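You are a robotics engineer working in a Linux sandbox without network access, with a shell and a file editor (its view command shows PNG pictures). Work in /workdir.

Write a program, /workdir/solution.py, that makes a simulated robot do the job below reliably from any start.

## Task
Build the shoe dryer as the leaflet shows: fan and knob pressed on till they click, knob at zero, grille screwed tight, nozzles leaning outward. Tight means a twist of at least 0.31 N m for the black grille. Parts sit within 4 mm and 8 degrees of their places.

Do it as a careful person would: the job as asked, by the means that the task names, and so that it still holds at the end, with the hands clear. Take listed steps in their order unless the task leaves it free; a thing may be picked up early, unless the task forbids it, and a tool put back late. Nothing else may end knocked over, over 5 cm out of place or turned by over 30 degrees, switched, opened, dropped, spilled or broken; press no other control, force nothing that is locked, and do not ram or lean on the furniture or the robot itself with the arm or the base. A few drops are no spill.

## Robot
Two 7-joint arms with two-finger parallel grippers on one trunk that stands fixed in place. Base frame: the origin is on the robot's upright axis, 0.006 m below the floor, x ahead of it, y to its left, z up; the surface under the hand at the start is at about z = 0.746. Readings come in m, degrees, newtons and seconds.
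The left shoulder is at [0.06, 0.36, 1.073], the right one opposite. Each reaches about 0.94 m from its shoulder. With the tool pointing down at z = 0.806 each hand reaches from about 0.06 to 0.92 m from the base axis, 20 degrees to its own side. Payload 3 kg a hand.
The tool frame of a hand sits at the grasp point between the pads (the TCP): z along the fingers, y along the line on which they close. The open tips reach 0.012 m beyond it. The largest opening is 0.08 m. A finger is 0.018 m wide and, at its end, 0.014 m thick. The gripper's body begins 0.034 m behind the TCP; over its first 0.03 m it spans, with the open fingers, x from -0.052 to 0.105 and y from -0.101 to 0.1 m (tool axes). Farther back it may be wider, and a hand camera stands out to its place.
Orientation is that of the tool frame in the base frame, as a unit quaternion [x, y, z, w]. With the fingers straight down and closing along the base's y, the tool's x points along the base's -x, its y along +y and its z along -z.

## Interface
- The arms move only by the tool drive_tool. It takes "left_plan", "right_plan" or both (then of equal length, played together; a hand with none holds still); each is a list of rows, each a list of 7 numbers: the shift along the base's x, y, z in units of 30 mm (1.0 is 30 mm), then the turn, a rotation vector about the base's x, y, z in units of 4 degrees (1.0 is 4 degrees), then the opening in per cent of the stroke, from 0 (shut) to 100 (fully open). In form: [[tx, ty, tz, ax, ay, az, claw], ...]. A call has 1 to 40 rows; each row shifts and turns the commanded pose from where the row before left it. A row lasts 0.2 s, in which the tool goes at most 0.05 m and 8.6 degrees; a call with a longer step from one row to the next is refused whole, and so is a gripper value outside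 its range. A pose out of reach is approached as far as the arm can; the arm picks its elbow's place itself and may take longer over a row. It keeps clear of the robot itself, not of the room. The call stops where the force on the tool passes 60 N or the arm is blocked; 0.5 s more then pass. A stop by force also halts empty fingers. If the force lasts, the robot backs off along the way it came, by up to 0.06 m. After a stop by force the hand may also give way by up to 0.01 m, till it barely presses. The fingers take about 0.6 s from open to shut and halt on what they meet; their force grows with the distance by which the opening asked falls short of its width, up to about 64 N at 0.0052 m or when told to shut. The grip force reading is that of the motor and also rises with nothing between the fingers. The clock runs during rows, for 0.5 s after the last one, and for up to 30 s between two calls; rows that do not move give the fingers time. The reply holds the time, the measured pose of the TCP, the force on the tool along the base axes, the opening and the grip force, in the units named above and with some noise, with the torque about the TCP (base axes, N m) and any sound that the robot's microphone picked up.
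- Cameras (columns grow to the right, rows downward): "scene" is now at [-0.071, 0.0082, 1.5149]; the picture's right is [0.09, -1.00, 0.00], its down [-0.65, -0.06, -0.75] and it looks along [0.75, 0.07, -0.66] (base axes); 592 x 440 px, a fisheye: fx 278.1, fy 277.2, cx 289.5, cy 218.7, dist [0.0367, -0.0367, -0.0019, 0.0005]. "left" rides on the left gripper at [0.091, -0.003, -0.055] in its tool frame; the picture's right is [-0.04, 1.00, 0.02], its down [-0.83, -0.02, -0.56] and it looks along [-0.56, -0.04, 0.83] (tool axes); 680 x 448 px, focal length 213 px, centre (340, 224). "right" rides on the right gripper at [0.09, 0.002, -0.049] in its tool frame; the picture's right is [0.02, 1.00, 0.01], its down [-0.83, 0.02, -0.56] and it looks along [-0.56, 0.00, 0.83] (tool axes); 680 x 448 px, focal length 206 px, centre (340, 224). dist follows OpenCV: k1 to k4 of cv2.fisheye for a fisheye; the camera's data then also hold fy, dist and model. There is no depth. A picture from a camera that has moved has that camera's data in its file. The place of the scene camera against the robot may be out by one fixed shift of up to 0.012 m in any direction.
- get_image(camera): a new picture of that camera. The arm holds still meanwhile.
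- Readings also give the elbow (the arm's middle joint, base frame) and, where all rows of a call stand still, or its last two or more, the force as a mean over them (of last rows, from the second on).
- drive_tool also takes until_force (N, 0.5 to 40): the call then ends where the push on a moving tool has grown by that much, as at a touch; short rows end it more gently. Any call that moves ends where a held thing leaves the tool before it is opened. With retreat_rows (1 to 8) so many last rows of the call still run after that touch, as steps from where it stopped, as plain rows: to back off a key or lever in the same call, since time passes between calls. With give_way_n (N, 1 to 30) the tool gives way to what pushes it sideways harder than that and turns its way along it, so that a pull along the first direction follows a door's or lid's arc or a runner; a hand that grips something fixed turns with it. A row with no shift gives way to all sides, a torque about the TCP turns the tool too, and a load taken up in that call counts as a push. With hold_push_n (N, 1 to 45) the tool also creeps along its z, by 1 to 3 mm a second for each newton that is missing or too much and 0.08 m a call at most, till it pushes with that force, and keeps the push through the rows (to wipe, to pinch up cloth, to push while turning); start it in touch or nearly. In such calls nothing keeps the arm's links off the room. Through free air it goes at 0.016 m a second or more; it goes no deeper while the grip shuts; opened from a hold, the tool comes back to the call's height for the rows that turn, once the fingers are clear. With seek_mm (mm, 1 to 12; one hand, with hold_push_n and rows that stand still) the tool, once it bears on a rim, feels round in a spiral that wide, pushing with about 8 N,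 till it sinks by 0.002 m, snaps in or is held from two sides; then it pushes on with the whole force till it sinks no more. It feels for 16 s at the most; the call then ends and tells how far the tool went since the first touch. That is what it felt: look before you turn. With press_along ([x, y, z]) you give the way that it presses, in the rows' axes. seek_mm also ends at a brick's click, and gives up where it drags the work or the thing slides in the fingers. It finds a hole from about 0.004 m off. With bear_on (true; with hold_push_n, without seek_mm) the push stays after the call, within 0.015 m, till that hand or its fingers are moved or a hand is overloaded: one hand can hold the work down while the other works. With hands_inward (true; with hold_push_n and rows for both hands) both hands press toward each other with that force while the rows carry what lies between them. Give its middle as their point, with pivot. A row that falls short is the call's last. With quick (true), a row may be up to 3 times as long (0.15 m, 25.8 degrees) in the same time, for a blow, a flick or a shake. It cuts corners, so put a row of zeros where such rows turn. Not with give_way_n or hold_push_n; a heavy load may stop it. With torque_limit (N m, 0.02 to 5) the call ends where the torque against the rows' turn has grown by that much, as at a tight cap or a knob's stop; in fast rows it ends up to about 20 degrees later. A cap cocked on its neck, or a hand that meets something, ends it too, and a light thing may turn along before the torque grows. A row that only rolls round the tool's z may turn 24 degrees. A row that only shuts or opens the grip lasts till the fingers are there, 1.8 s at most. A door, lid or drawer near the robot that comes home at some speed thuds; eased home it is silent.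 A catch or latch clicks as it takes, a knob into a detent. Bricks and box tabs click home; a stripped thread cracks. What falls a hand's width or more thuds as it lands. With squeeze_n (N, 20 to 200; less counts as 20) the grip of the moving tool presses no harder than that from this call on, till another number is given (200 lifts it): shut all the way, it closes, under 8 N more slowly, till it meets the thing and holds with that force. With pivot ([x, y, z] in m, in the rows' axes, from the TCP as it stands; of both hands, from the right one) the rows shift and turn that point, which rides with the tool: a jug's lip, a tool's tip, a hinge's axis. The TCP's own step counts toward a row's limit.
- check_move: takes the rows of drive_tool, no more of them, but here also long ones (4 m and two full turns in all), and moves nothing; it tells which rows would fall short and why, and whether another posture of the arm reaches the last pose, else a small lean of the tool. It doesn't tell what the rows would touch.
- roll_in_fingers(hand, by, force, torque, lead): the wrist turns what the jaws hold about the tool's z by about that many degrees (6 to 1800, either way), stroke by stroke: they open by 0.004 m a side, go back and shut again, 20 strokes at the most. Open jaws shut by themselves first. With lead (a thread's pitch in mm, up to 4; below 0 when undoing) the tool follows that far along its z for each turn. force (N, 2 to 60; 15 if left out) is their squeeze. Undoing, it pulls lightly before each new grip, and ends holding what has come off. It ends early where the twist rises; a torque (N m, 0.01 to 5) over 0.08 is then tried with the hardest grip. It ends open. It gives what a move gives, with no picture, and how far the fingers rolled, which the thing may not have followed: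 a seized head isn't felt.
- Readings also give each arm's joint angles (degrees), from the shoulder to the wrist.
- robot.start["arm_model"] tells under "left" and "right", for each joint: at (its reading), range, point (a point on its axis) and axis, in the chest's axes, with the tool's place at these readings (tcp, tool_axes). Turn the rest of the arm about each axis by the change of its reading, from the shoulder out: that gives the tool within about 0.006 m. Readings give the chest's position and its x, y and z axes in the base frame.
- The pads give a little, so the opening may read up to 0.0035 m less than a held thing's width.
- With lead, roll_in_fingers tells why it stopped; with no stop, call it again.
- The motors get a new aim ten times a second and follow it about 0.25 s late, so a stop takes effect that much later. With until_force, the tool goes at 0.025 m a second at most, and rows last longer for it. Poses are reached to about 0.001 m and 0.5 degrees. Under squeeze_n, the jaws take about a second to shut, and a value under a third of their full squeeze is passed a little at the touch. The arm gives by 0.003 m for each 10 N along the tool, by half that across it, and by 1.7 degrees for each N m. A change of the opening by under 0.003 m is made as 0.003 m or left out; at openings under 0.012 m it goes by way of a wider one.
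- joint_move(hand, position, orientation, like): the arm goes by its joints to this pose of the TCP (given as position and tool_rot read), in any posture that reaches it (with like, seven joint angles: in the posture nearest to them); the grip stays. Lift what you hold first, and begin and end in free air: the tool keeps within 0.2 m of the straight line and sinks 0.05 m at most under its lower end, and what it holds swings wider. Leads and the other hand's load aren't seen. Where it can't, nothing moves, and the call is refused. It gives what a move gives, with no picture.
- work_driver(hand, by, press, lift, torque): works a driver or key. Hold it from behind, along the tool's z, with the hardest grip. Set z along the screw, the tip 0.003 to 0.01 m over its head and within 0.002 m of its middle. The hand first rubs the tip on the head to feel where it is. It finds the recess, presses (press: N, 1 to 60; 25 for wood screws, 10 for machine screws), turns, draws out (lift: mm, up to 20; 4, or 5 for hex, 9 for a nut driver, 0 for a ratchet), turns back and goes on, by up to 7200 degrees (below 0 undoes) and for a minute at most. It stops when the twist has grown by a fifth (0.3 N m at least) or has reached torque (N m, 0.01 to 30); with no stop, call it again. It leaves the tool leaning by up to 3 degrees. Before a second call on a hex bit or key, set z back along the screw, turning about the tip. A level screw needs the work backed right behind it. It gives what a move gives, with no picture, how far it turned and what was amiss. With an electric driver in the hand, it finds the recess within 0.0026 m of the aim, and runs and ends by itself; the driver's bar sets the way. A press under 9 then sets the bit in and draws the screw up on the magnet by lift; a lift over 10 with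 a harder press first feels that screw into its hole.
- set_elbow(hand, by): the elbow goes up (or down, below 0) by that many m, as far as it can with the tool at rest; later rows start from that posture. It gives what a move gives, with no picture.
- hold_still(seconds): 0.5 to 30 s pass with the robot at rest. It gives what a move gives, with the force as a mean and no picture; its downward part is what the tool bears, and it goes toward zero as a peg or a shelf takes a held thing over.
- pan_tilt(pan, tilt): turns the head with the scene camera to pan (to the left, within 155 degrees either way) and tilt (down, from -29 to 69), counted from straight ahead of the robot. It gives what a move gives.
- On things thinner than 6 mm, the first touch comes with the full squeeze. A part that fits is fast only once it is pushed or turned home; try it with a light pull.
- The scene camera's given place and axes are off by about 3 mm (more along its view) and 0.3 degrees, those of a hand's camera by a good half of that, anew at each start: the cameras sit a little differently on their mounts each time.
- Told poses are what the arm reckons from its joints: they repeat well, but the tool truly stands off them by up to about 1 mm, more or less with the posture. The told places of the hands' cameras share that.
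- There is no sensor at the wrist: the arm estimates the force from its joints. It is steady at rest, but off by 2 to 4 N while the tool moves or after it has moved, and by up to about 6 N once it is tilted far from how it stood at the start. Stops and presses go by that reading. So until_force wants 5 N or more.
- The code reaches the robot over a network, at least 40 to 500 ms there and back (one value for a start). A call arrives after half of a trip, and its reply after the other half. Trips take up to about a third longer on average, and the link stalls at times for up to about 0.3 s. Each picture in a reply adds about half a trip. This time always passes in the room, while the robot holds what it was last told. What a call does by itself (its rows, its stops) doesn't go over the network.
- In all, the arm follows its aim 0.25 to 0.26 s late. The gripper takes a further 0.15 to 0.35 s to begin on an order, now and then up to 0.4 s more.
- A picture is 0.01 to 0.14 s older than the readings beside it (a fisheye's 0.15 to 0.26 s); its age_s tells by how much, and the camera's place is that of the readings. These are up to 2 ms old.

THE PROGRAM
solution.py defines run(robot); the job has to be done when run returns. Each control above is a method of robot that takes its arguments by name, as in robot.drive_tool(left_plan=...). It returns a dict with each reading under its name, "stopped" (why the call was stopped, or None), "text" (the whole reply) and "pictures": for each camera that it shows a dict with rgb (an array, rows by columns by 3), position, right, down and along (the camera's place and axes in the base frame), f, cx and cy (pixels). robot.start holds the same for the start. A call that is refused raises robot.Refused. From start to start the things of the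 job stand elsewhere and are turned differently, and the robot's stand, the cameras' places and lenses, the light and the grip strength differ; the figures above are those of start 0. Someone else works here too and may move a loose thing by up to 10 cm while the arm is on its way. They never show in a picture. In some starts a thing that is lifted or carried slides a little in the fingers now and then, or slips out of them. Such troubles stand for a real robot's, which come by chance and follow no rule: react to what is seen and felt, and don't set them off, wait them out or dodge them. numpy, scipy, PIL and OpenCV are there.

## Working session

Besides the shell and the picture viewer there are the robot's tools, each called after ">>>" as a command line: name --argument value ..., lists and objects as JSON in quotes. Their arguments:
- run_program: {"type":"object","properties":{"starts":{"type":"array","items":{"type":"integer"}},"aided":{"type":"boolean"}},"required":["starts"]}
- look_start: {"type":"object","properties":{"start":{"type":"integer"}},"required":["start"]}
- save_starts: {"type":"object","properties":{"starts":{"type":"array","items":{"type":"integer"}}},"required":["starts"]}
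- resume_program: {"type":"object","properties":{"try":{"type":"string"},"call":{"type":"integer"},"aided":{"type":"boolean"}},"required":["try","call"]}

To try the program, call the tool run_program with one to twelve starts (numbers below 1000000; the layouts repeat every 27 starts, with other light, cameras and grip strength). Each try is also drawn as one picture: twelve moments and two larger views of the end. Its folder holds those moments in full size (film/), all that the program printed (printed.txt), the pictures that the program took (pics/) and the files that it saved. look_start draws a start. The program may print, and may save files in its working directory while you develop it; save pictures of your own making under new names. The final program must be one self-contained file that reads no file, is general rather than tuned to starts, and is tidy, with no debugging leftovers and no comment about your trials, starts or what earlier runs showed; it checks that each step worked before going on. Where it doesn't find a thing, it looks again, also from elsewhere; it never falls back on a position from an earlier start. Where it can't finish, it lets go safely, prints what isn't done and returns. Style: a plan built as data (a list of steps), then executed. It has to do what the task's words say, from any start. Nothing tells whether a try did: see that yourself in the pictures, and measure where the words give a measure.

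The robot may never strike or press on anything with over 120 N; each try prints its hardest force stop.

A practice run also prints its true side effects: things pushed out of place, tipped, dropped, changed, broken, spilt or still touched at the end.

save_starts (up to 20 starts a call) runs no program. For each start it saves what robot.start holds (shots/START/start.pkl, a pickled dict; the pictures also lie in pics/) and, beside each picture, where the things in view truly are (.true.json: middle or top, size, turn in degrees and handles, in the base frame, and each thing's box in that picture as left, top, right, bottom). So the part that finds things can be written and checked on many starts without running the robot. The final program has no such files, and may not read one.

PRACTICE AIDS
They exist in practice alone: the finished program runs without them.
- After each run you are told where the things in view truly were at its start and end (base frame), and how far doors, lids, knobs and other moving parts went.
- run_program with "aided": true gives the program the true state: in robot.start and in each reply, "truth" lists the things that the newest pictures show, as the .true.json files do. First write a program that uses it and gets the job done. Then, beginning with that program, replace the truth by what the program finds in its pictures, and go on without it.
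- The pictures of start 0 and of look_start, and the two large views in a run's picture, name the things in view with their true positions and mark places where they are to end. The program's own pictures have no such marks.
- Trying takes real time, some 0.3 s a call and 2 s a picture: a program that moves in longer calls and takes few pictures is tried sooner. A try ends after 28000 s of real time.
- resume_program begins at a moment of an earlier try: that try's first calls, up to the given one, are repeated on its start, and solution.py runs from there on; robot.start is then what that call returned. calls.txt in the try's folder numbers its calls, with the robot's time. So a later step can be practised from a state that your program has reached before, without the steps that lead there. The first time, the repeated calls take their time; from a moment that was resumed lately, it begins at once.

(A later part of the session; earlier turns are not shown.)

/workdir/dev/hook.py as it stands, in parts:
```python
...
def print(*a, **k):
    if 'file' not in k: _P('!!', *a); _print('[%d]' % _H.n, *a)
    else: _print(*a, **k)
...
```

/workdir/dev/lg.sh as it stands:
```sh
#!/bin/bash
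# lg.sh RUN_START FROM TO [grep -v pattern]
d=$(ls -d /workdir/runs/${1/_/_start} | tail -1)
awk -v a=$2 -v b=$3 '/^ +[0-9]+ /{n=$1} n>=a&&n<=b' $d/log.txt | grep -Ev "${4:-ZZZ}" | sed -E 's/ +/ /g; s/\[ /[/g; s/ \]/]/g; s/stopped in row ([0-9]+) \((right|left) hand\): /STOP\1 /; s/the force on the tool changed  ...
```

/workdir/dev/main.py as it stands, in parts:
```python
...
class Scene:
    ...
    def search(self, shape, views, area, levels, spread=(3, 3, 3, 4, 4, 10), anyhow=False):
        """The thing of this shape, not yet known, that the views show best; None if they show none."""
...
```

>>> run_program --starts '[10,2,13,22,1,4,5,6,24,0,19,9]' --aided true

```text
start 10: the program ran to its end; ended at 1037 s after 895 calls; force stops 0; side effects: none; picture: runs/021_start10/film.png
truly, at the start (base frame, m): shoe dryer base middle [0.702, 0.073, 0.784], turned -89.0 degrees; short black duct middle [0.739, -0.191, 0.791], turned 92.0 degrees; teal nozzle middle [0.809, 0.446, 0.802], turned -3.0 degrees; short black duct middle [0.772, -0.256, 0.791], turned -69.0 degrees; teal nozzle middle [0.694, 0.418, 0.802], turned -155.0 degrees; long white duct middle [0.83, -0.211, 0.819], turned 77.0 degrees; teal nozzle middle [0.804, 0.28, 0.802], turned -91.0 degrees; long white duct middle [0.744, -0.121, 0.811], turned -133.0 degrees; teal nozzle middle [0.727, 0.282, 0.802], turned -91.0 degrees; yellow charcoal cartridge middle [0.756, -0.325, 0.777], turned -20.0 degrees; yellow charcoal cartridge middle [0.609, -0.31, 0.777], turned -88.0 degrees; blue filter middle [0.533, 0.426, 0.761], turned -146.0 degrees; white fan wheel middle [0.633, -0.208, 0.766], turned -88.0 degrees; black grille middle [0.596, 0.295, 0.77], turned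 152.0 degrees; orange timer knob middle [0.606, 0.387, 0.762], turned -24.0 degrees; nozzle board middle [0.681, 0.339, 0.756], turned -91.0 degrees
truly, at the end (base frame, m): shoe dryer base middle [0.704, 0.072, 0.784], turned -90.0 degrees; short black duct middle [0.739, -0.191, 0.791], turned 92.0 degrees; teal nozzle middle [0.809, 0.446, 0.802], turned -3.0 degrees; short black duct middle [0.772, -0.256, 0.791], turned -69.0 degrees; teal nozzle middle [0.694, 0.418, 0.802], turned -155.0 degrees; long white duct middle [0.774, -0.008, 0.867], turned 90.0 degrees; teal nozzle middle [0.804, 0.281, 0.802], turned -91.0 degrees; long white duct middle [0.775, 0.151, 0.867], turned -91.0 degrees; teal nozzle middle [0.727, 0.282, 0.802], turned -91.0 degrees; yellow charcoal cartridge middle [0.704, -0.007, 0.794], turned 139.0 degrees; yellow charcoal cartridge middle [0.705, 0.151, 0.795], turned 171.0 degrees; blue filter middle [0.705, 0.072, 0.809], turned 164.0 degrees; black grille middle [0.704, 0.072, 0.818], turned -178.0 degrees; orange timer knob middle [0.628, 0.073, 0.81], turned -91.0 degrees; duct board middle [0.708, -0.243, 0.756], turned -88.0 degrees
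[62] fan: the fan is not where it was
[466] first high nozzle: the fingers met something on the way down
[535] first high nozzle: the fingers met something on the way down
[604] first high nozzle: the fingers met something on the way down
[673] first high nozzle: the fingers met something on the way down
[742] first high nozzle: the fingers met something on the way down
[811] first high nozzle: the fingers met something on the way down
[880] first high nozzle: the fingers met something on the way down
[895] Not done: first high nozzle, second high nozzle, first short duct, second short duct, first low nozzle, second low nozzle
[895] time 1037.0 cpu 58

start 2: the program ran to its end; ended at 1775 s after 1583 calls; force stops 0; side effects: none; picture: runs/021_start2/film.png
truly, at the start (base frame, m): shoe dryer base middle [0.743, 0.02, 0.781], turned -101.0 degrees; short black duct middle [0.825, -0.32, 0.787], turned 129.0 degrees; teal nozzle middle [0.953, 0.311, 0.798], turned 67.0 degrees; short black duct middle [0.717, -0.293, 0.787], turned -156.0 degrees; teal nozzle middle [0.883, 0.368, 0.798], turned 163.0 degrees; long white duct middle [0.818, -0.206, 0.815], turned 110.0 degrees; teal nozzle middle [0.909, 0.209, 0.798], turned -113.0 degrees; long white duct middle [0.775, -0.376, 0.815], turned -160.0 degrees; teal nozzle middle [0.84, 0.239, 0.798], turned -114.0 degrees; yellow charcoal cartridge middle [0.778, -0.308, 0.773], turned -41.0 degrees; yellow charcoal cartridge middle [0.597, -0.319, 0.773], turned -102.0 degrees; blue filter middle [0.76, 0.408, 0.757], turned 70.0 degrees; white fan wheel middle [0.646, -0.225, 0.763], turned -102.0 degrees; black grille middle [0.658, 0.233, 0.764], turned -139.0 degrees; orange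 timer knob middle [0.798, 0.281, 0.758], turned 140.0 degrees; duct board middle [0.711, -0.277, 0.752], turned -102.0 degrees
truly, at the end (base frame, m): shoe dryer base middle [0.702, 0.024, 0.781], turned -103.0 degrees; short black duct middle [0.817, -0.316, 0.787], turned 128.0 degrees; teal nozzle middle [0.952, 0.31, 0.798], turned 66.0 degrees; short black duct middle [0.709, -0.287, 0.787], turned -157.0 degrees; teal nozzle middle [0.882, 0.367, 0.798], turned 162.0 degrees; long white duct middle [0.752, -0.069, 0.863], turned -103.0 degrees; teal nozzle middle [0.907, 0.209, 0.798], turned -114.0 degrees; long white duct middle [0.788, 0.086, 0.863], turned -103.0 degrees; teal nozzle middle [0.453, -0.074, 0.79], turned -60.0 degrees; yellow charcoal cartridge middle [0.684, -0.053, 0.79], turned -2.0 degrees; blue filter middle [0.702, 0.024, 0.805], turned 35.0 degrees; black grille middle [0.702, 0.024, 0.814], turned 108.0 degrees; orange timer knob middle [0.627, 0.042, 0.806], turned -106.0 degrees; duct board middle [0.7, -0.27, 0.752], turned -103.0 degrees; shoe dryer leaflet middle [1.087, 0.144, 0.875], turned -103.0 degrees
[443] first long duct: the fingers met something on the way down
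[552] first high nozzle: the nozzle is not where it was
[1228] first high nozzle: the fingers met something on the way down
[1296] first high nozzle: the fingers met something on the way down
[1364] first high nozzle: the fingers met something on the way down
[1432] first high nozzle: the fingers met something on the way down
[1500] first high nozzle: the fingers met something on the way down
[1568] first high nozzle: the fingers met something on the way down
[1583] Not done: first high nozzle, second high nozzle, first short duct, second short duct, first low nozzle, second low nozzle
[1583] time 1774.8 cpu 116

start 13: the program ran to its end; ended at 1323 s after 964 calls; force stops 0; side effects: none; picture: runs/021_start13/film.png
truly, at the start (base frame, m): shoe dryer base middle [0.635, 0.095, 0.783], turned -179.0 degrees; short black duct middle [0.908, -0.302, 0.757], turned 76.0 degrees; teal nozzle middle [0.815, 0.457, 0.801], turned 56.0 degrees; short black duct middle [0.834, -0.099, 0.789], turned -67.0 degrees; teal nozzle middle [0.705, 0.468, 0.801], turned 20.0 degrees; long white duct middle [0.717, -0.161, 0.818], turned 159.0 degrees; teal nozzle middle [0.797, 0.304, 0.801], turned -87.0 degrees; long white duct middle [0.785, -0.205, 0.818], turned -69.0 degrees; teal nozzle middle [0.724, 0.3, 0.801], turned -87.0 degrees; yellow charcoal cartridge middle [0.715, -0.275, 0.775], turned 100.0 degrees; yellow charcoal cartridge middle [0.598, -0.239, 0.775], turned -93.0 degrees; blue filter middle [0.592, 0.469, 0.759], turned -173.0 degrees; white fan wheel middle [0.632, -0.135, 0.764], turned -93.0 degrees; black grille middle [0.564, 0.272, 0.768], turned 77.0 degrees; orange timer knob middle [0.629, 0.393, 0.76], turned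 -114.0 degrees; nozzle board middle [0.678, 0.355, 0.754], turned -87.0 degrees
truly, at the end (base frame, m): shoe dryer base middle [0.637, 0.106, 0.783], turned -176.0 degrees; short black duct middle [0.893, -0.168, 0.757], turned 44.0 degrees; teal nozzle middle [0.855, 0.432, 0.76], turned 109.0 degrees; short black duct middle [0.713, 0.184, 0.839], turned 4.0 degrees; teal nozzle middle [0.548, 0.027, 0.964], turned -175.0 degrees; long white duct middle [0.724, 0.04, 0.868], turned -176.0 degrees; teal nozzle middle [0.785, 0.295, 0.801], turned -86.0 degrees; long white duct middle [0.561, 0.028, 0.868], turned -176.0 degrees; teal nozzle middle [0.737, 0.041, 0.964], turned 5.0 degrees; yellow charcoal cartridge middle [0.718, 0.112, 0.792], turned 83.0 degrees; yellow charcoal cartridge middle [0.555, 0.1, 0.792], turned -60.0 degrees; blue filter middle [0.637, 0.106, 0.808], turned 158.0 degrees; black grille middle [0.637, 0.106, 0.817], turned 79.0 degrees; orange timer knob middle [0.631, 0.185, 0.809], turned 176.0 degrees
[458] first high nozzle: the fingers met something on the way down
[537] first high nozzle: the long duct is not where it was
[570] second long duct: the fingers met something on the way down
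[703] second high nozzle: the fingers did not close on the part
[816] first short duct: the short duct is not where it was
[850] first short duct: the part has left the fingers
[905] second short duct: no hand can bring the part to its seat
[923] second short duct: no hand can bring the part to its seat
[930] second short duct: no hand can bring the part to its seat
[937] second short duct: no hand can bring the part to its seat
[944] second short duct: no hand can bring the part to its seat
[951] second short duct: no hand can bring the part to its seat
[958] second short duct: no hand can bring the part to its seat
[964] Not done: second short duct, first low nozzle, second low nozzle
[964] time 1323.2 cpu 148

start 22: the program ran to its end; ended at 1297 s after 852 calls; force stops 0; side effects: none; picture: runs/021_start22/film.png
truly, at the start (base frame, m): shoe dryer base middle [0.726, 0.034, 0.774], turned -76.0 degrees; short black duct middle [0.941, -0.265, 0.781], turned -93.0 degrees; teal nozzle middle [0.692, 0.447, 0.792], turned 111.0 degrees; short black duct middle [0.853, -0.306, 0.781], turned -156.0 degrees; teal nozzle middle [0.593, 0.387, 0.792], turned 148.0 degrees; long white duct middle [0.9, -0.166, 0.809], turned 60.0 degrees; teal nozzle middle [0.781, 0.305, 0.792], turned -64.0 degrees; long white duct middle [0.857, -0.121, 0.809], turned 65.0 degrees; teal nozzle middle [0.711, 0.27, 0.792], turned -64.0 degrees; yellow charcoal cartridge middle [0.819, -0.257, 0.766], turned -99.0 degrees; yellow charcoal cartridge middle [0.719, -0.327, 0.766], turned -71.0 degrees; blue filter middle [0.459, 0.342, 0.75], turned 128.0 degrees; white fan wheel middle [0.711, -0.219, 0.755], turned -71.0 degrees; black grille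 middle [0.505, 0.182, 0.757], turned 129.0 degrees; orange timer knob middle [0.663, 0.236, 0.751], turned 87.0 degrees; nozzle board middle [0.644, 0.299, 0.745], turned -64.0 degrees
truly, at the end (base frame, m): shoe dryer base middle [0.68, 0.024, 0.774], turned -75.0 degrees; short black duct middle [0.589, 0.084, 0.83], turned -76.0 degrees; teal nozzle middle [0.725, 0.133, 0.955], turned 105.0 degrees; short black duct middle [0.765, -0.09, 0.773], turned -139.0 degrees; teal nozzle middle [0.593, 0.387, 0.792], turned 148.0 degrees; long white duct middle [0.771, -0.036, 0.858], turned 105.0 degrees; teal nozzle middle [0.774, -0.049, 0.955], turned -75.0 degrees; long white duct middle [0.729, 0.121, 0.858], turned 105.0 degrees; teal nozzle middle [0.711, 0.27, 0.792], turned -64.0 degrees; yellow charcoal cartridge middle [0.66, 0.103, 0.783], turned -86.0 degrees; yellow charcoal cartridge middle [0.702, -0.055, 0.783], turned 18.0 degrees; blue filter middle [0.68, 0.024, 0.799], turned 105.0 degrees; black grille middle [0.68, 0.024, 0.808], turned 1.0 degrees; orange timer knob middle [0.604, 0.004, 0.8], turned -77.0 degrees
[303] first cartridge: the cartridge is not where it was
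[625] first short duct: the part does not go in
[726] first short duct: the short duct is not where it was
[794] second short duct: no hand can bring the part to its seat
[803] second short duct: no hand can bring the part to its seat
[812] second short duct: no hand can bring the part to its seat
[820] second short duct: no hand can bring the part to its seat
[829] second short duct: no hand can bring the part to its seat
[838] second short duct: no hand can bring the part to its seat
[847] second short duct: no hand can bring the part to its seat
[852] Not done: second short duct, first low nozzle, second low nozzle
[852] time 1296.5 cpu 115

start 1: the program ran to its end; ended at 565 s after 368 calls; force stops 0; side effects: none; picture: runs/021_start1/film.png
truly, at the start (base frame, m): shoe dryer base middle [0.712, 0.096, 0.776], turned -96.0 degrees; short black duct middle [0.751, -0.176, 0.783], turned 138.0 degrees; teal nozzle middle [0.893, 0.447, 0.795], turned 79.0 degrees; short black duct middle [0.726, -0.101, 0.783], turned 34.0 degrees; teal nozzle middle [0.824, 0.502, 0.794], turned 38.0 degrees; long white duct middle [0.806, -0.097, 0.811], turned -168.0 degrees; teal nozzle middle [0.845, 0.313, 0.794], turned 151.0 degrees; long white duct middle [0.76, -0.309, 0.803], turned 166.0 degrees; teal nozzle middle [0.754, 0.371, 0.794], turned 102.0 degrees; yellow charcoal cartridge middle [0.84, -0.288, 0.762], turned -135.0 degrees; yellow charcoal cartridge middle [0.587, -0.238, 0.769], turned -96.0 degrees; blue filter middle [0.634, 0.498, 0.754], turned 166.0 degrees; white fan wheel middle [0.625, -0.139, 0.758], turned -96.0 degrees; black grille middle [0.614, 0.368, 0.762], turned -109.0 degrees; orange timer knob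 middle [0.723, 0.437, 0.755], turned 87.0 degrees; duct board middle [0.695, -0.184, 0.748], turned -96.0 degrees
truly, at the end (base frame, m): shoe dryer base middle [0.712, 0.096, 0.776], turned -96.0 degrees; short black duct middle [0.751, -0.176, 0.783], turned 138.0 degrees; teal nozzle middle [0.885, 0.443, 0.795], turned 80.0 degrees; short black duct middle [0.726, -0.101, 0.783], turned 34.0 degrees; teal nozzle middle [0.815, 0.498, 0.794], turned 38.0 degrees; long white duct middle [0.806, -0.097, 0.811], turned -168.0 degrees; teal nozzle middle [0.838, 0.309, 0.794], turned 151.0 degrees; long white duct middle [0.76, -0.309, 0.803], turned 166.0 degrees; teal nozzle middle [0.634, 0.114, 0.842], turned 113.0 degrees; yellow charcoal cartridge middle [0.84, -0.288, 0.762], turned -135.0 degrees; yellow charcoal cartridge middle [0.587, -0.238, 0.769], turned -96.0 degrees; blue filter middle [0.713, 0.095, 0.801], turned 123.0 degrees; black grille middle [0.712, 0.096, 0.81], turned 94.0 degrees; orange timer knob middle [0.715, 0.432, 0.755], turned 88.0 degrees
[261] knob: the nozzle is not where it was
[289] knob: no hand can bring the part to its seat
[310] knob: no hand can bring the part to its seat
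[321] knob: no hand can bring the part to its seat
[336] knob: no hand can bring the part to its seat
[348] knob: no hand can bring the part to its seat
[362] knob: no hand can bring the part to its seat
[368] Not done: knob, first cartridge, second cartridge, first long duct, second long duct, first high nozzle, second high nozzle, first short duct, second short duct, first low nozzle, second low nozzle
[368] time 565.2 cpu 59

start 4: the program ran to its end; ended at 1191 s after 823 calls; force stops 0; side effects: none; picture: runs/021_start4/film.png
truly, at the start (base frame, m): shoe dryer base middle [0.749, -0.088, 0.773], turned -104.0 degrees; short black duct middle [0.824, -0.321, 0.78], turned 104.0 degrees; teal nozzle middle [0.935, 0.241, 0.791], turned 82.0 degrees; short black duct middle [0.695, -0.412, 0.78], turned -105.0 degrees; teal nozzle middle [0.862, 0.251, 0.791], turned 82.0 degrees; long white duct middle [0.768, -0.391, 0.808], turned 6.0 degrees; teal nozzle middle [0.921, 0.133, 0.791], turned -98.0 degrees; long white duct middle [0.768, -0.287, 0.808], turned -55.0 degrees; teal nozzle middle [0.798, 0.154, 0.791], turned 124.0 degrees; yellow charcoal cartridge middle [0.644, -0.491, 0.746], turned 161.0 degrees; yellow charcoal cartridge middle [0.559, -0.381, 0.765], turned -109.0 degrees; blue filter middle [0.722, 0.333, 0.749], turned -60.0 degrees; white fan wheel middle [0.62, -0.29, 0.754], turned -109.0 degrees; black grille middle [0.662, 0.117, 0.755], turned 56.0 degrees; orange timer knob middle [0.804, 0.221, 0.75], turned -94.0 degrees; nozzle board middle [0.811, 0.203, 0.744], turned -98.0 degrees
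truly, at the end (base frame, m): shoe dryer base middle [0.702, -0.077, 0.773], turned -105.0 degrees; short black duct middle [0.81, -0.302, 0.78], turned 106.0 degrees; teal nozzle middle [0.935, 0.241, 0.791], turned 82.0 degrees; short black duct middle [0.682, -0.396, 0.78], turned -104.0 degrees; teal nozzle middle [0.871, 0.309, 0.76], turned 82.0 degrees; long white duct middle [0.795, -0.018, 0.858], turned 75.0 degrees; teal nozzle middle [0.911, 0.072, 0.76], turned -99.0 degrees; long white duct middle [0.75, -0.176, 0.858], turned 75.0 degrees; teal nozzle middle [0.747, -0.188, 0.956], turned -106.0 degrees; yellow charcoal cartridge middle [0.68, -0.157, 0.783], turned 125.0 degrees; yellow charcoal cartridge middle [0.724, 0.002, 0.783], turned -40.0 degrees; blue filter middle [0.702, -0.078, 0.798], turned -95.0 degrees; black grille middle [0.702, -0.077, 0.808], turned 89.0 degrees; orange timer knob middle [0.625, -0.056, 0.799], turned -105.0 degrees
[419] second cartridge: the cartridge is turned another way than it seemed
[433] second cartridge: the cartridge is turned another way than it seemed
[447] second cartridge: the cartridge is turned another way than it seemed
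[457] second cartridge: the cartridge is turned another way than it seemed
[469] second cartridge: the cartridge is turned another way than it seemed
[479] second cartridge: the cartridge is turned another way than it seemed
[542] first long duct: the fingers met something on the way down
[677] first high nozzle: the nozzle is not where it was
[747] second high nozzle: the fingers met something on the way down
[766] second high nozzle: the nozzle is not where it was
[783] second high nozzle: the nozzle is not where it was
[795] second high nozzle: no hand can bring the part to its seat
[802] second high nozzle: no hand can bring the part to its seat
[809] second high nozzle: no hand can bring the part to its seat
[816] second high nozzle: no hand can bring the part to its seat
[823] Not done: second high nozzle, first short duct, second short duct, first low nozzle, second low nozzle
[823] time 1190.5 cpu 108

start 5: the program ran to its end; ended at 1284 s after 991 calls; force stops 0; side effects: none; picture: runs/021_start5/film.png
truly, at the start (base frame, m): shoe dryer base middle [0.736, 0.021, 0.781], turned -77.0 degrees; short black duct middle [0.834, -0.142, 0.788], turned -127.0 degrees; teal nozzle middle [0.767, 0.47, 0.8], turned 72.0 degrees; short black duct middle [0.85, -0.418, 0.754], turned 21.0 degrees; teal nozzle middle [0.667, 0.414, 0.8], turned 13.0 degrees; long white duct middle [0.871, -0.263, 0.818], turned -120.0 degrees; teal nozzle middle [0.77, 0.355, 0.8], turned -41.0 degrees; long white duct middle [0.934, -0.326, 0.818], turned 19.0 degrees; teal nozzle middle [0.683, 0.268, 0.8], turned -66.0 degrees; yellow charcoal cartridge middle [0.941, -0.192, 0.773], turned 120.0 degrees; yellow charcoal cartridge middle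 [0.72, -0.342, 0.773], turned -77.0 degrees; blue filter middle [0.537, 0.347, 0.756], turned 114.0 degrees; white fan wheel middle [0.724, -0.229, 0.762], turned -77.0 degrees; black grille middle [0.594, 0.2, 0.765], turned 173.0 degrees; orange timer knob middle [0.603, 0.415, 0.757], turned -13.0 degrees; duct board middle [0.81, -0.249, 0.75], turned -77.0 degrees
truly, at the end (base frame, m): shoe dryer base middle [0.638, -0.004, 0.781], turned -82.0 degrees; short black duct middle [0.551, 0.07, 0.84], turned -82.0 degrees; teal nozzle middle [0.699, 0.105, 0.971], turned 98.0 degrees; short black duct middle [0.575, -0.099, 0.84], turned -82.0 degrees; teal nozzle middle [0.727, -0.092, 0.971], turned -82.0 degrees; long white duct middle [0.701, 0.091, 0.87], turned 98.0 degrees; teal nozzle middle [0.577, -0.112, 0.911], turned -82.0 degrees; long white duct middle [0.725, -0.078, 0.87], turned 98.0 degrees; teal nozzle middle [0.549, 0.084, 0.911], turned 98.0 degrees; yellow charcoal cartridge middle [0.65, -0.088, 0.791], turned 70.0 degrees; yellow charcoal cartridge middle [0.626, 0.081, 0.791], turned -9.0 degrees; blue filter middle [0.638, -0.004, 0.808], turned 91.0 degrees; black grille middle [0.638, -0.004, 0.817], turned 157.0 degrees; orange timer knob middle [0.556, -0.015, 0.809], turned -80.0 degrees
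[185] grille: no hand can bring the part to its seat
[669] second high nozzle: the fingers met something on the way down
[749] second high nozzle: the fingers met something on the way down
[991] The shoe dryer is built.
[991] time 1284.1 cpu 92

start 6: the program ran to its end; ended at 1451 s after 1219 calls; force stops 1, the hardest at 85 N; side effects: none; picture: runs/021_start6/film.png
truly, at the start (base frame, m): shoe dryer base middle [0.735, 0.123, 0.789], turned -93.0 degrees; short black duct middle [0.737, -0.129, 0.795], turned 76.0 degrees; teal nozzle middle [0.863, 0.474, 0.806], turned 99.0 degrees; short black duct middle [0.749, -0.196, 0.795], turned 0.0 degrees; teal nozzle middle [0.798, 0.509, 0.806], turned 35.0 degrees; long white duct middle [0.837, -0.206, 0.824], turned 15.0 degrees; teal nozzle middle [0.88, 0.37, 0.806], turned -81.0 degrees; long white duct middle [0.783, -0.105, 0.824], turned -109.0 degrees; teal nozzle middle [0.776, 0.337, 0.806], turned 84.0 degrees; yellow charcoal cartridge middle [0.748, -0.283, 0.781], turned 51.0 degrees; yellow charcoal cartridge middle [0.609, -0.247, 0.781], turned -96.0 degrees; blue filter middle [0.647, 0.469, 0.764], turned -140.0 degrees; white fan wheel middle [0.649, -0.146, 0.77], turned -96.0 degrees; black grille middle [0.637, 0.332, 0.773], turned -36.0 degrees; orange timer knob middle [0.741, 0.422, 0.765], turned 116.0 degrees; duct board middle [0.72, -0.192, 0.759], turned -96.0 degrees
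truly, at the end (base frame, m): shoe dryer base middle [0.671, 0.12, 0.789], turned -93.0 degrees; short black duct middle [0.593, 0.043, 0.845], turned -94.0 degrees; teal nozzle middle [0.853, 0.53, 0.775], turned 100.0 degrees; short black duct middle [0.603, 0.207, 0.845], turned -94.0 degrees; teal nozzle middle [0.75, 0.21, 0.97], turned 86.0 degrees; long white duct middle [0.739, 0.035, 0.873], turned 87.0 degrees; teal nozzle middle [0.88, 0.372, 0.806], turned -81.0 degrees; long white duct middle [0.749, 0.198, 0.873], turned -94.0 degrees; teal nozzle middle [0.738, 0.021, 0.97], turned -94.0 degrees; yellow charcoal cartridge middle [0.666, 0.039, 0.798], turned 69.0 degrees; yellow charcoal cartridge middle [0.676, 0.202, 0.798], turned -136.0 degrees; blue filter middle [0.671, 0.121, 0.814], turned -166.0 degrees; black grille middle [0.671, 0.12, 0.823], turned -8.0 degrees; orange timer knob middle [0.592, 0.125, 0.815], turned -93.0 degrees
[369] first long duct: the fingers met something on the way down
[508] first high nozzle: the fingers met something on the way down
[554] first high nozzle: the right arm stopped: stopped in row 7 (right hand): the force on the tool passed its limit at 85 N (the readings are from after the stop) (hand on the other arm); the commanded pose is now the measured one
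[618] first high nozzle: the fingers met something on the way down
[1072] second short duct: the part does not go in
[1160] first low nozzle: the nozzle is not where it was
[1170] first low nozzle: no hand can bring the part to its seat
[1179] first low nozzle: no hand can bring the part to its seat
[1186] first low nozzle: no hand can bring the part to its seat
[1193] first low nozzle: no hand can bring the part to its seat
[1202] first low nozzle: no hand can bring the part to its seat
[1212] first low nozzle: no hand can bring the part to its seat
[1219] Not done: first low nozzle, second low nozzle
[1219] time 1451.2 cpu 128

start 24: the program ran to its end; ended at 263 s after 183 calls; force stops 0; side effects: none; picture: runs/021_start24/film.png
truly, at the start (base frame, m): shoe dryer base middle [0.665, 0.306, 0.789], turned -79.0 degrees; short black duct middle [0.743, 0.052, 0.796], turned 69.0 degrees; teal nozzle middle [0.718, 0.708, 0.808], turned 178.0 degrees; short black duct middle [0.717, 0.134, 0.796], turned 175.0 degrees; teal nozzle middle [0.642, 0.65, 0.808], turned 100.0 degrees; long white duct middle [0.858, 0.238, 0.768], turned 5.0 degrees; teal nozzle middle [0.733, 0.552, 0.808], turned -80.0 degrees; long white duct middle [0.828, 0.058, 0.825], turned -166.0 degrees; teal nozzle middle [0.67, 0.524, 0.808], turned 89.0 degrees; yellow charcoal cartridge middle [0.867, -0.032, 0.781], turned -8.0 degrees; yellow charcoal cartridge middle [0.628, -0.045, 0.781], turned -81.0 degrees; blue filter middle [0.507, 0.683, 0.765], turned 7.0 degrees; white fan wheel middle [0.64, 0.065, 0.77], turned -81.0 degrees; black grille middle [0.517, 0.495, 0.774], turned 115.0 degrees; orange timer knob middle [0.575, 0.584, 0.766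], turned -164.0 degrees; duct board middle [0.722, 0.039, 0.759], turned -81.0 degrees
truly, at the end (base frame, m): shoe dryer base middle [0.665, 0.306, 0.789], turned -79.0 degrees; short black duct middle [0.743, 0.052, 0.796], turned 69.0 degrees; teal nozzle middle [0.718, 0.708, 0.808], turned 178.0 degrees; short black duct middle [0.717, 0.134, 0.796], turned 175.0 degrees; teal nozzle middle [0.642, 0.65, 0.808], turned 100.0 degrees; long white duct middle [0.858, 0.238, 0.768], turned 5.0 degrees; teal nozzle middle [0.733, 0.552, 0.808], turned -80.0 degrees; long white duct middle [0.828, 0.058, 0.825], turned -166.0 degrees; teal nozzle middle [0.67, 0.524, 0.808], turned 89.0 degrees; yellow charcoal cartridge middle [0.867, -0.032, 0.781], turned -8.0 degrees; yellow charcoal cartridge middle [0.628, -0.045, 0.781], turned -81.0 degrees; blue filter middle [0.507, 0.683, 0.765], turned 7.0 degrees; white fan wheel middle [0.64, 0.065, 0.77], turned -81.0 degrees; black grille middle [0.517, 0.495, 0.774], turned 115.0 degrees; orange timer knob middle [0.575, 0.584, 0.766], turned -164.0 degrees
[79] fan: the fan is not where it was
[94] fan: the fan is not where it was
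[115] fan: the fan is not where it was
[131] fan: the fan is not where it was
[145] fan: the fan is not where it was
[162] fan: the fan is not where it was
[178] fan: the fan is not where it was
[183] Not done: fan, filter, grille, knob, first cartridge, second cartridge, first long duct, second long duct, first high nozzle, second high nozzle, first short duct, second short duct, first low nozzle, second low nozzle
[183] time 262.6 cpu 37

start 0: the program ran to its end; ended at 973 s after 590 calls; force stops 1, the hardest at 77 N; side effects: pressed on wall right with the arm or base; picture: runs/021_start0/film.png
truly, at the start (base frame, m): shoe dryer base middle [0.605, 0.126, 0.786], turned -1.0 degrees; short black duct middle [0.718, -0.31, 0.793], turned -126.0 degrees; teal nozzle middle [0.831, 0.438, 0.804], turned 87.0 degrees; short black duct middle [0.732, -0.187, 0.793], turned -42.0 degrees; teal nozzle middle [0.753, 0.442, 0.804], turned 87.0 degrees; long white duct middle [0.794, -0.222, 0.822], turned -140.0 degrees; teal nozzle middle [0.825, 0.323, 0.804], turned -93.0 degrees; long white duct middle [0.724, -0.1, 0.822], turned 145.0 degrees; teal nozzle middle [0.748, 0.327, 0.804], turned -93.0 degrees; yellow charcoal cartridge middle [0.754, -0.117, 0.778], turned -77.0 degrees; yellow charcoal cartridge middle [0.546, -0.256, 0.778], turned -95.0 degrees; blue filter middle [0.564, 0.471, 0.761], turned 45.0 degrees; white fan wheel middle [0.585, -0.151, 0.767], turned -95.0 degrees; black grille middle [0.513, 0.366, 0.767], turned 63.0 degrees; orange timer knob middle [0.685, 0.492, 0.762], turned 46.0 degrees; duct board middle [0.659, -0.197, 0.755], turned -95.0 degrees
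truly, at the end (base frame, m): shoe dryer base middle [0.604, 0.127, 0.786], turned -1.0 degrees; short black duct middle [0.718, -0.31, 0.793], turned -126.0 degrees; teal nozzle middle [0.831, 0.438, 0.804], turned 87.0 degrees; short black duct middle [0.732, -0.187, 0.793], turned -42.0 degrees; teal nozzle middle [0.753, 0.442, 0.804], turned 87.0 degrees; long white duct middle [0.764, 0.039, 0.759], turned 163.0 degrees; teal nozzle middle [0.825, 0.323, 0.804], turned -93.0 degrees; long white duct middle [0.522, 0.202, 0.873], turned 179.0 degrees; teal nozzle middle [0.748, 0.327, 0.804], turned -93.0 degrees; yellow charcoal cartridge middle [0.688, 0.125, 0.796], turned 0.0 degrees; yellow charcoal cartridge middle [0.52, 0.129, 0.796], turned -77.0 degrees; blue filter middle [0.604, 0.126, 0.812], turned 11.0 degrees; black grille middle [0.604, 0.127, 0.821], turned -63.0 degrees; orange timer knob middle [0.603, 0.045, 0.813], turned -1.0 degrees
[68] fan: the fan is not where it was
[484] first long duct: the part does not go in
[536] first long duct: the long duct is not where it was
[578] second long duct: no hand can bring the part to its seat
[584] second long duct: the right arm stopped: stopped in row 8 (right hand): the arm was blocked (forearm on something outside); the commanded pose is now the measured one
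[585] second long duct: the right arm stopped: stopped in row 1 (right hand): the arm was blocked (forearm on something outside); the commanded pose is now the measured one
[586] second long duct: the right arm stopped: stopped in row 2 (right hand): the arm was blocked; the commanded pose is now the measured one
[587] second long duct: the right arm stopped: stopped in row 1 (right hand): the arm was blocked (forearm on something outside); the commanded pose is now the measured one
[588] second long duct: the right arm stopped: stopped in row 1 (right hand): the arm was blocked (forearm on something outside); the commanded pose is now the measured one
[589] second long duct: the right arm stopped: stopped in row 1 (right hand): the arm was blocked (forearm on something outside); the commanded pose is now the measured one
[590] withdrawing: the right arm stopped: stopped in row 1 (right hand): the arm was blocked (forearm on something outside); the commanded pose is now the measured one
[590] Not done: second long duct, first high nozzle, second high nozzle, first short duct, second short duct, first low nozzle, second low nozzle
[590] time 972.5 cpu 107

start 19: the program ran to its end; ended at 1368 s after 1045 calls; force stops 0; side effects: none; picture: runs/021_start19/film.png
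truly, at the start (base frame, m): shoe dryer base middle [0.681, 0.14, 0.775], turned -89.0 degrees; short black duct middle [0.742, -0.26, 0.782], turned -110.0 degrees; teal nozzle middle [0.786, 0.45, 0.793], turned 84.0 degrees; short black duct middle [0.809, -0.168, 0.782], turned -48.0 degrees; teal nozzle middle [0.716, 0.456, 0.793], turned 84.0 degrees; long white duct middle [0.728, -0.07, 0.81], turned 174.0 degrees; teal nozzle middle [0.776, 0.34, 0.793], turned -96.0 degrees; long white duct middle [0.748, -0.149, 0.81], turned -123.0 degrees; teal nozzle middle [0.705, 0.347, 0.793], turned -96.0 degrees; yellow charcoal cartridge middle [0.68, -0.233, 0.768], turned -88.0 degrees; yellow charcoal cartridge middle [0.619, -0.235, 0.768], turned -88.0 degrees; blue filter middle [0.594, 0.523, 0.752], turned 113.0 degrees; white fan wheel middle [0.643, -0.132, 0.757], turned -88.0 degrees; black grille middle [0.535, 0.375, 0.761], turned -97.0 degrees; orange timer knob middle [0.653, 0.445, 0.753], turned 92.0 degrees; duct board middle [0.719, -0.166, 0.746], turned -88.0 degrees
truly, at the end (base frame, m): shoe dryer base middle [0.681, 0.141, 0.775], turned -89.0 degrees; short black duct middle [0.612, 0.059, 0.83], turned -88.0 degrees; teal nozzle middle [0.75, 0.235, 0.953], turned 90.0 degrees; short black duct middle [0.608, 0.219, 0.83], turned -88.0 degrees; teal nozzle middle [0.754, 0.049, 0.953], turned -88.0 degrees; long white duct middle [0.75, 0.222, 0.858], turned 91.0 degrees; teal nozzle middle [0.607, 0.232, 0.897], turned 93.0 degrees; long white duct middle [0.753, 0.062, 0.858], turned -88.0 degrees; teal nozzle middle [0.613, 0.047, 0.897], turned -88.0 degrees; yellow charcoal cartridge middle [0.683, 0.061, 0.785],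 turned -36.0 degrees; yellow charcoal cartridge middle [0.679, 0.221, 0.785], turned -163.0 degrees; blue filter middle [0.681, 0.14, 0.8], turned 77.0 degrees; black grille middle [0.681, 0.141, 0.809], turned -147.0 degrees; orange timer knob middle [0.604, 0.139, 0.801], turned -87.0 degrees
[733] second short duct: the short duct is not where it was
[822] second low nozzle: the short duct is not where it was
[946] first short duct: the part does not go in
[947] first short duct: the right arm stopped: stopped in row 3 (right hand): the arm was blocked; the commanded pose is now the measured one
[1045] The shoe dryer is built.
[1045] time 1367.7 cpu 101

start 9: the program ran to its end; ended at 3712 s after 2688 calls; force stops 6, the hardest at 78 N; side effects: none; picture: runs/021_start9/film.png
truly, at the start (base frame, m): shoe dryer base middle [0.632, 0.213, 0.788], turned 1.0 degrees; short black duct middle [0.766, 0.022, 0.795], turned -43.0 degrees; teal nozzle middle [0.759, 0.55, 0.806], turned 100.0 degrees; short black duct middle [0.679, -0.233, 0.763], turned 167.0 degrees; teal nozzle middle [0.587, 0.657, 0.766], turned 82.0 degrees; long white duct middle [0.792, -0.072, 0.823], turned 154.0 degrees; teal nozzle middle [0.777, 0.448, 0.806], turned -80.0 degrees; long white duct middle [0.703, -0.082, 0.823], turned 108.0 degrees; teal nozzle middle [0.709, 0.436, 0.806], turned -80.0 degrees; yellow charcoal cartridge middle [0.634, -0.14, 0.781], turned -92.0 degrees; yellow charcoal cartridge middle [0.572, -0.137, 0.781], turned -92.0 degrees; blue filter middle [0.502, 0.514, 0.763], turned 26.0 degrees; white fan wheel middle [0.605, -0.034, 0.77], turned -92.0 degrees; black grille middle [0.616, 0.403, 0.774], turned -152.0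 degrees; orange timer knob middle [0.613, 0.514, 0.765], turned 45.0 degrees; nozzle board middle [0.659, 0.48, 0.759], turned -80.0 degrees
truly, at the end (base frame, m): shoe dryer base middle [0.649, 0.192, 0.788], turned -42.0 degrees; short black duct middle [0.481, 0.117, 0.763], turned -47.0 degrees; teal nozzle middle [0.766, 0.182, 0.969], turned -44.0 degrees; short black duct middle [0.54, 0.193, 0.844], turned 140.0 degrees; teal nozzle middle [0.587, 0.657, 0.766], turned 82.0 degrees; long white duct middle [0.757, 0.191, 0.873], turned -42.0 degrees; teal nozzle middle [0.627, 0.309, 0.969], turned 138.0 degrees; long white duct middle [0.636, 0.3, 0.873], turned 138.0 degrees; teal nozzle middle [0.798, 0.284, 0.766], turned -76.0 degrees; yellow charcoal cartridge middle [0.709, 0.137, 0.798], turned -153.0 degrees; yellow charcoal cartridge middle [0.588, 0.246, 0.798], turned -144.0 degrees; blue filter middle [0.648, 0.191, 0.813], turned -33.0 degrees; black grille middle [0.649, 0.192, 0.823], turned 73.0 degrees; orange timer knob middle [0.596, 0.133, 0.815], turned -40.0 degrees
[539] first short duct: the part does not go in
[625] second short duct: the left arm stopped: stopped in row 1 (left hand): the force on the tool passed its limit at 66 N (the readings are from after the stop); the commanded pose is now the measured one
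[661] second short duct: the fingers met something on the way down
[675] second short duct: no hand can bring the part to its seat
[709] second short duct: the right arm stopped: stopped in row 14 (right hand): the arm was blocked (forearm on something outside); the commanded pose is now the measured one
[873] first short duct: the part does not go in
[1002] second short duct: no hand can bring the part to its seat
[1066] second short duct: the fingers met something on the way down
[2222] first long duct: the fingers met something on the way down
[2288] second long duct: no hand can bring the part to its seat
[2296] second long duct: no hand can bring the part to its seat
[2303] second long duct: no hand can bring the part to its seat
[2310] second long duct: no hand can bring the part to its seat
[2329] second long duct: the left arm stopped: stopped in row 1 (left hand): the force on the tool passed its limit at 60 N (the readings are from after the stop); the commanded pose is now the measured one
[2338] first high nozzle: the left arm stopped: stopped in row 7 (left hand): the force on the tool passed its limit at 60 N (the readings are from after the stop); the commanded pose is now the measured one
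[2398] first high nozzle: the long duct is not where it was
[2404] first high nozzle: the left arm stopped: stopped in row 3 (left hand): the force on the tool passed its limit at 78 N (the readings are from after the stop); the commanded pose is now the measured one
[2428] second high nozzle: the fingers met something on the way down
[2524] first short duct: the left arm stopped: stopped in row 1 (left hand): the force on the tool passed its limit at 60 N (the readings are from after the stop); the commanded pose is now the measured one
[2560] first short duct: the base is not where it was
[2593] first short duct: the short duct is not where it was
[2664] first short duct: the base is not where it was
[2684] second short duct: the short duct is not where it was
[2688] Not done: second short duct, first low nozzle, second low nozzle
[2688] time 3711.7 cpu 515
```

```bash
cd /workdir; python3 - <<'E'
import re,glob
for d in sorted(glob.glob('runs/021_start*')):
    L=open(d+'/log.txt').read().split('\n'); out=[]
    for i,l in enumerate(L):
        if 'ROUTE' in l: kind=l.split()[1]
        if re.search(r' pick/drive',l) and 'unpeg' in L[i+1]:
            z=lambda s:float(re.search(r'-> \[([^\]]*)\]',s)[1].split()[2]); F=lambda s:float(re.search(r' F \[([^\]]*)\]',s)[1].split()[2])
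            j=i-1
            while '->' not in L[j]: j-=1
            k=i+1
            while 'held' not in L[k] and '!!' not in L[k]: k+=1
            t=re.search(r'tilt (\S+)',L[k])
            out.append('%s%s:%.1f/%.0fN%s t%s'%(kind[0],l.split()[0],z(L[i+1])-z(L[j]),F(L[i+1]),'*'*(k-i>6),t and t[1]))
    print(d[14:],*out)
E
```

```text
0 l325:6.9/-1N* t0.1/0 l414:6.7/-1N* t0.1/0
1 n215:6.5/-1N* t0.2/0
10 l383:7.0/2N* t0.2/0
13 l335:6.9/0N t0.2/0 l357:7.4/1N* t0.3/0 n504:6.5/2N* t0.2/0 n723:9.2/5N t0.2/0 s756:7.3/1N* t0.2/1
19 l385:6.2/2N* t0.2/0 l444:7.2/0N t0.2/0 n477:7.0/1N* t0.2/0 n532:11.9/10N t0.7/0 s562:7.6/-1N* t0.2/0 s646:7.3/1N* t0.1/0 s758:7.0/-0N t0.4/0 n789:11.8/10N t0.3/0 n814:11.7/8N t0.1/0 s872:7.5/0N* t0.1/0
2 n256:11.2/7N t0.6/1 l359:6.8/0N* t0.2/0 l493:6.9/-0N* t0.2/0
22 l382:7.1/-0N t0.4/0 l406:6.3/-1N* t0.8/1 n462:11.9/9N t0.0/0 n494:7.0/1N* t0.3/0 s551:6.8/1N* t0.2/0 s665:7.2/0N* t0.3/0 s778:6.7/1N t0.2/0
24
4 n266:7.0/1N t0.3/0 l569:6.9/2N* t0.2/0 l628:6.8/0N* t0.1/0
5 l408:7.0/-0N t0.1/0 s495:7.0/-1N t0.3/0 l541:6.8/1N* t0.2/0 n597:6.7/1N* t0.1/0 n789:7.1/1N* t0.3/0 n898:11.4/6N t0.3/1 n954:6.5/1N t0.3/0
6 n311:7.0/2N t0.3/0 l387:7.0/1N* t0.2/0 l444:6.9/-1N* t0.4/0 n942:6.4/1N t0.2/0 s978:6.7/0N t0.1/0 s1002:6.9/0N* t0.2/0
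9 l332:7.1/3N t0.2/0 l358:6.9/3N* t0.3/0 n416:6.5/2N t0.2/0 n439:6.7/3N t0.1/0 s470:7.2/-1N* t0.5/0 n2359:7.1/2N t0.0/0
```

```bash
cd /workdir && W=170 dev/lg.sh 021_10 385 466 'img |follow base|/bear|travel' | head -60
```

```text
 385 t555 R unpeg/lower/drive 2 [-0.2 0. -7.] until_force=10 -> [831.3 -208.1 866.8] F [3.9 -0.5 1.4] Tz 0.14 w35.2 E10
 short 0.1
 386 t556 L pick/unpeg/grip 1 [0. 0. 0.] -> [340. 310.1 1090.3] F [1.2 0.7 -0.2] Tz 0.11 w0.0 E62
 387 t560 L pick/unpeg/drive 20 [310.8 -506.3 -304.] -> [670.4 -70.3 962.3] F [0.3 0.2 -0.2] Tz 0.08 w0.0 E10 left hand out of reach, approached as far as the arm can: ro
 388 t561 L unpeg/lower/drive 40 [-16. -102.8 -168.3] until_force=6 -> [669.4 -71. 960.] F [2. 1.6 1.1] Tz 0.08 w0.0 E10 left hand out of reach, approached as far as the 
 389 t562 L unpeg/lower/drive 9 [-3.6 -23.1 -37.9] until_force=6 -> [669.5 -71. 960.1] F [2.1 1.7 1.1] Tz 0.09 w0.0 E10 left hand out of reach, approached as far as the a
 short 204.0
 396 t569 R pick/unpeg/drive 6 [0.1 -0. 18.] -> [831.9 -208.3 884.6] F [3. -1.3 0.3] Tz -0.05 w35.2 E10
 397 t570 L pick/unpeg/drive 40 [-330.6 380.8 164.4] -> [664.4 -109.6 885.8] F [1.8 2.2 0.2] Tz -0.03 w0.0 E9 left hand out of reach, approached as far as the arm can: ro
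 398 t572 R pick/unpeg/drive 5 [-0.8 -3.4 -11.] until_force=12 -> [830.7 -212.1 873.4] F [3.4 -0.9 0.6] Tz 0.1 w35.2 E15
 399 t573 R unpeg/lower/drive 2 [0. 0.1 -6.9] until_force=10 -> [830.8 -211.5 866.5] F [1.9 -0.5 0.5] Tz 0.09 w35.2 E15
 short -0.2
 400 t574 L pick/unpeg/grip 1 [0. 0. 0.] -> [664.4 -109.5 885.6] F [1.3 2.2 1.2] Tz 0.04 w0.0 E8
 401 t575 L pick/unpeg/drive 4 [1.4 -86.7 -99.7] -> [664.4 -109.5 885.6] F [1.2 2.2 1.1] Tz 0.08 w0.0 E8 left hand out of reach, approached as far as the arm can: row 1 (
 402 t576 L unpeg/lower/drive 32 [1.4 -86.7 -129.5] until_force=6 -> [664.4 -109.5 885.6] F [1.4 2.3 1.1] Tz 0.06 w0.0 E8 left hand out of reach, approached as far as the
 short 129.5
 409 t584 R pick/unpeg/drive 7 [0. -0. 18.] -> [830.7 -211.8 885.2] F [2.5 -0.1 -1.] Tz -0.02 w35.2 E14
 410 t585 L pick/unpeg/drive 11 [0.3 0.8 30.3] -> [663.7 -136.1 835.3] F [2.5 1.4 0.3] Tz -0.01 w0.0 E6 left hand out of reach, approached as far as the arm can: row 2 (r
 411 t586 R pick/unpeg/drive 1 [0. 0. -0.1] -> [830.7 -211.1 885.] F [3.1 -0.8 -0.4] Tz -0.02 w35.2 E15
 held long duct 0.67 0.72 [0.1 0.4 -0. -0.1 0. 0.2] err [1.5 -0.8 0.1] yaw 0 tilt 0.2/0
 held long duct 0.67 0.74 [-0.1 -0.1 -0.1 -0.1 0. 0.2] err [0.4 -0.4 0.4] yaw -0 tilt 0.4/0
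 419 t593 R insert/reach/drive 18 [-50.7 164.6 33.1] -> [824.6 -172.6 907.2] F [2.3 0.1 0.5] Tz -0.02 w35.2 E119 right hand out of reach, approached as far as the arm can
 420 t594 R insert/reach/drive 18 [-50.7 164.6 33.1] -> [824.6 -172.6 907.2] F [2.3 0.1 0.5] Tz -0.02 w35.2 E119 right hand out of reach, approached as far as the arm can
 421 t595 R insert/reach/drive 18 [-50.7 164.6 33.1] -> [824.6 -172.6 907.2] F [2.3 0.1 0.4] Tz -0.02 w35.2 E119 right hand out of reach, approached as far as the arm can
 held long duct 0.7 0.75 [0. 0. -0. 0. 0. 0.] err [0.4 -0.4 0.4] yaw -0 tilt 0.4/0
 423 t596 R insert/reach/drive 18 [-50.8 164.5 33.1] -> [824.6 -172.6 907.2] F [2.4 0.1 0.4] Tz -0.02 w35.2 E119 right hand out of reach, approached as far as the arm can
 424 t597 R insert/reach/drive 18 [-50.8 164.5 33.1] -> [824.6 -172.6 907.2] F [2.3 0.1 0.4] Tz -0.02 w35.2 E119 right hand out of reach, approached as far as the arm can
 425 t598 R insert/reach/drive 18 [-50.8 164.5 33.1] -> [824.6 -172.6 907.2] F [2.3 0.1 0.4] Tz -0.02 w35.2 E119 right hand out of reach, approached as far as the arm can
 426 t599 R insert/lower/drive 35 [-50.8 164.5 0.8] until_force=6 -> [824.6 -172.6 907.2] F [2.3 0.1 0.4] Tz -0.02 w35.2 E119 right hand out of reach, approached as far a
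 short -0.8
 427 t601 R insert/drive 7 [0. 0. 33.1] until_force=8 -> [824.8 -173.1 940.1] F [2.4 -0.9 0.] Tz -0.06 w35.2 E114
 held long duct 0.69 0.72 [0.1 0.4 -0. -0. 0. 0.] err [0.6 -0.5 0.3] yaw -0 tilt 0.4/0
 429 t607 R insert/reach/drive 18 [-50.5 164.5 0.] -> [790.8 -62.9 939.7] F [2.4 0.8 0.2] Tz -0.02 w35.2 E39 right hand out of reach, approached as far as the arm can: ro
 430 t608 R insert/reach/drive 6 [-16.6 54.7 0.6] -> [790.9 -63. 939.7] F [2.4 0.8 0.2] Tz -0.02 w35.2 E38 right hand out of reach, approached as far as the arm can: row 
 431 t609 R insert/reach/drive 6 [-16.7 54.8 0.6] -> [790.9 -63. 939.7] F [2.4 0.8 0.2] Tz -0.02 w35.2 E38 right hand out of reach, approached as far as the arm can: row 
 432 t610 R insert/lower/drive 14 [-16.7 54.8 -31.7] until_force=6 -> [790.9 -63. 939.7] F [2.4 0.8 0.1] Tz -0.02 w35.2 E38 right hand out of reach, approached as far as 
 short 31.7
 433 t622 R insert/push 3 [0. 0. 0.] hold_push_n=8.2 seek_mm=4 -> [790.9 -63. 939.7] F [2.5 0.6 0.2] Tz -0.02 w35.2 E38 right hand out of reach, approached as far as the 
 434 t623 R insert/drive 1 [0. 0. 0.6] until_force=8 -> [790.8 -63.1 940.6] F [2.5 -0.5 -0.6] Tz -0.04 w35.2 E38
 held long duct 0.63 0.64 [0.1 0. 0. -0.1 0. 0.2] err [1.6 -1. -0.2] yaw -0 tilt 0.1/0
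 436 t625 R insert/reach/drive 6 [-16.3 54.3 -0.1] -> [774.4 -8.4 940.8] F [1.5 -0.9 1.1] Tz 0.02 w35.2 E33
 437 t627 R insert/lower/drive 7 [0.1 -0.1 -32.4] until_force=6 -> [774.8 -8.3 931.9] F [2.8 -0.5 1.2] Tz 0.18 w35.2 E33 right hand out of reach, approached as far as the
 short 23.9
 438 t632 R insert/push 3 [0. 0. 0.] hold_push_n=9.1 seek_mm=4 -> [774.9 -8. 914.6] F [2.4 -1.4 0.6] Tz 0.04 w35.2 E16 right hand out of reach, approached as far as the a
 439 t633 R release/lift_off/grip 1 [0. 0. 0.] -> [774.9 -8. 914.5] F [1.8 -0.6 0.1] Tz 0.05 w45.0 E16 stops so far: 1
 440 t635 R release/lift_off/drive 5 [-0. -0. 52.] -> [775. -8.1 966.3] F [2.9 -0.8 -0.3] Tz 0.01 w45.0 E14 stops so far: 1
 follow long duct 0.73 [0.1 0.1 -0.3 -0. 0.1 -0.2] err [0.1 0.1 -0.1] yaw -1 tilt 0.2/0 
 gauge -0.4
== STEP first high nozzle 0 call 441 t 634.8 cpu 49
 ROUTE nozzle [807.6 446.6 802.8] pick left g13 lean15 insert left g13 lean15
 follow nozzle None [0. 0. 0. 0. 0. 0.] err [-1.4 0.6 0.8] yaw 1 tilt 0.0/0 
 455 t649 L approach/reach/drive 31 [155. 581.5 31.2] -> [663.9 -135.4 837.6] F [1.7 -0.4 -0.2] Tz -0.04 w51.1 E6 left hand out of reach, approached as far as the arm can
 456 t650 L approach/reach/drive 31 [155. 581.5 31.2] -> [664. -135.4 837.6] F [1.7 -0.4 -0.3] Tz -0.05 w51.1 E6 left hand out of reach, approached as far as the arm can:
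 457 t650 L approach/reach/drive 31 [154.9 581.5 31.2] -> [664. -135.4 837.6] F [1.7 -0.3 -0.3] Tz -0.05 w51.1 E6 left hand out of reach, approached as far as the arm can
 458 t651 L approach/lower/drive 40 [51.2 192.2 -4.1] until_force=6 -> [663.9 -135.4 837.6] F [1.7 -0.4 -0.3] Tz -0.06 w51.1 E6 left hand out of reach, approached as far 
 459 t652 L approach/lower/drive 40 [51.2 192.2 -4.1] until_force=6 -> [664. -135.4 837.6] F [1.7 -0.4 -0.3] Tz -0.03 w51.1 E6 left hand out of reach, approached as far a
 460 t653 L approach/lower/drive 40 [51.2 192.2 -4.1] until_force=6 -> [663.9 -135.4 837.6] F [1.7 -0.4 -0.4] Tz -0.06 w51.1 E6 left hand out of reach, approached as far 
 461 t654 L approach/lower/drive 1 [1.3 4.8 -0.1] until_force=6 -> [663.9 -135.4 837.6] F [1.7 -0.4 -0.3] Tz -0.04 w51.1 E6 left hand out of reach, approached as far as t
 short 12.5
 462 t655 L approach/lower/drive 40 [51.2 192.2 -4.1] until_force=6 -> [664. -135.4 837.6] F [1.7 -0.4 -0.3] Tz -0.04 w51.1 E6 left hand out of reach, approached as far a
```

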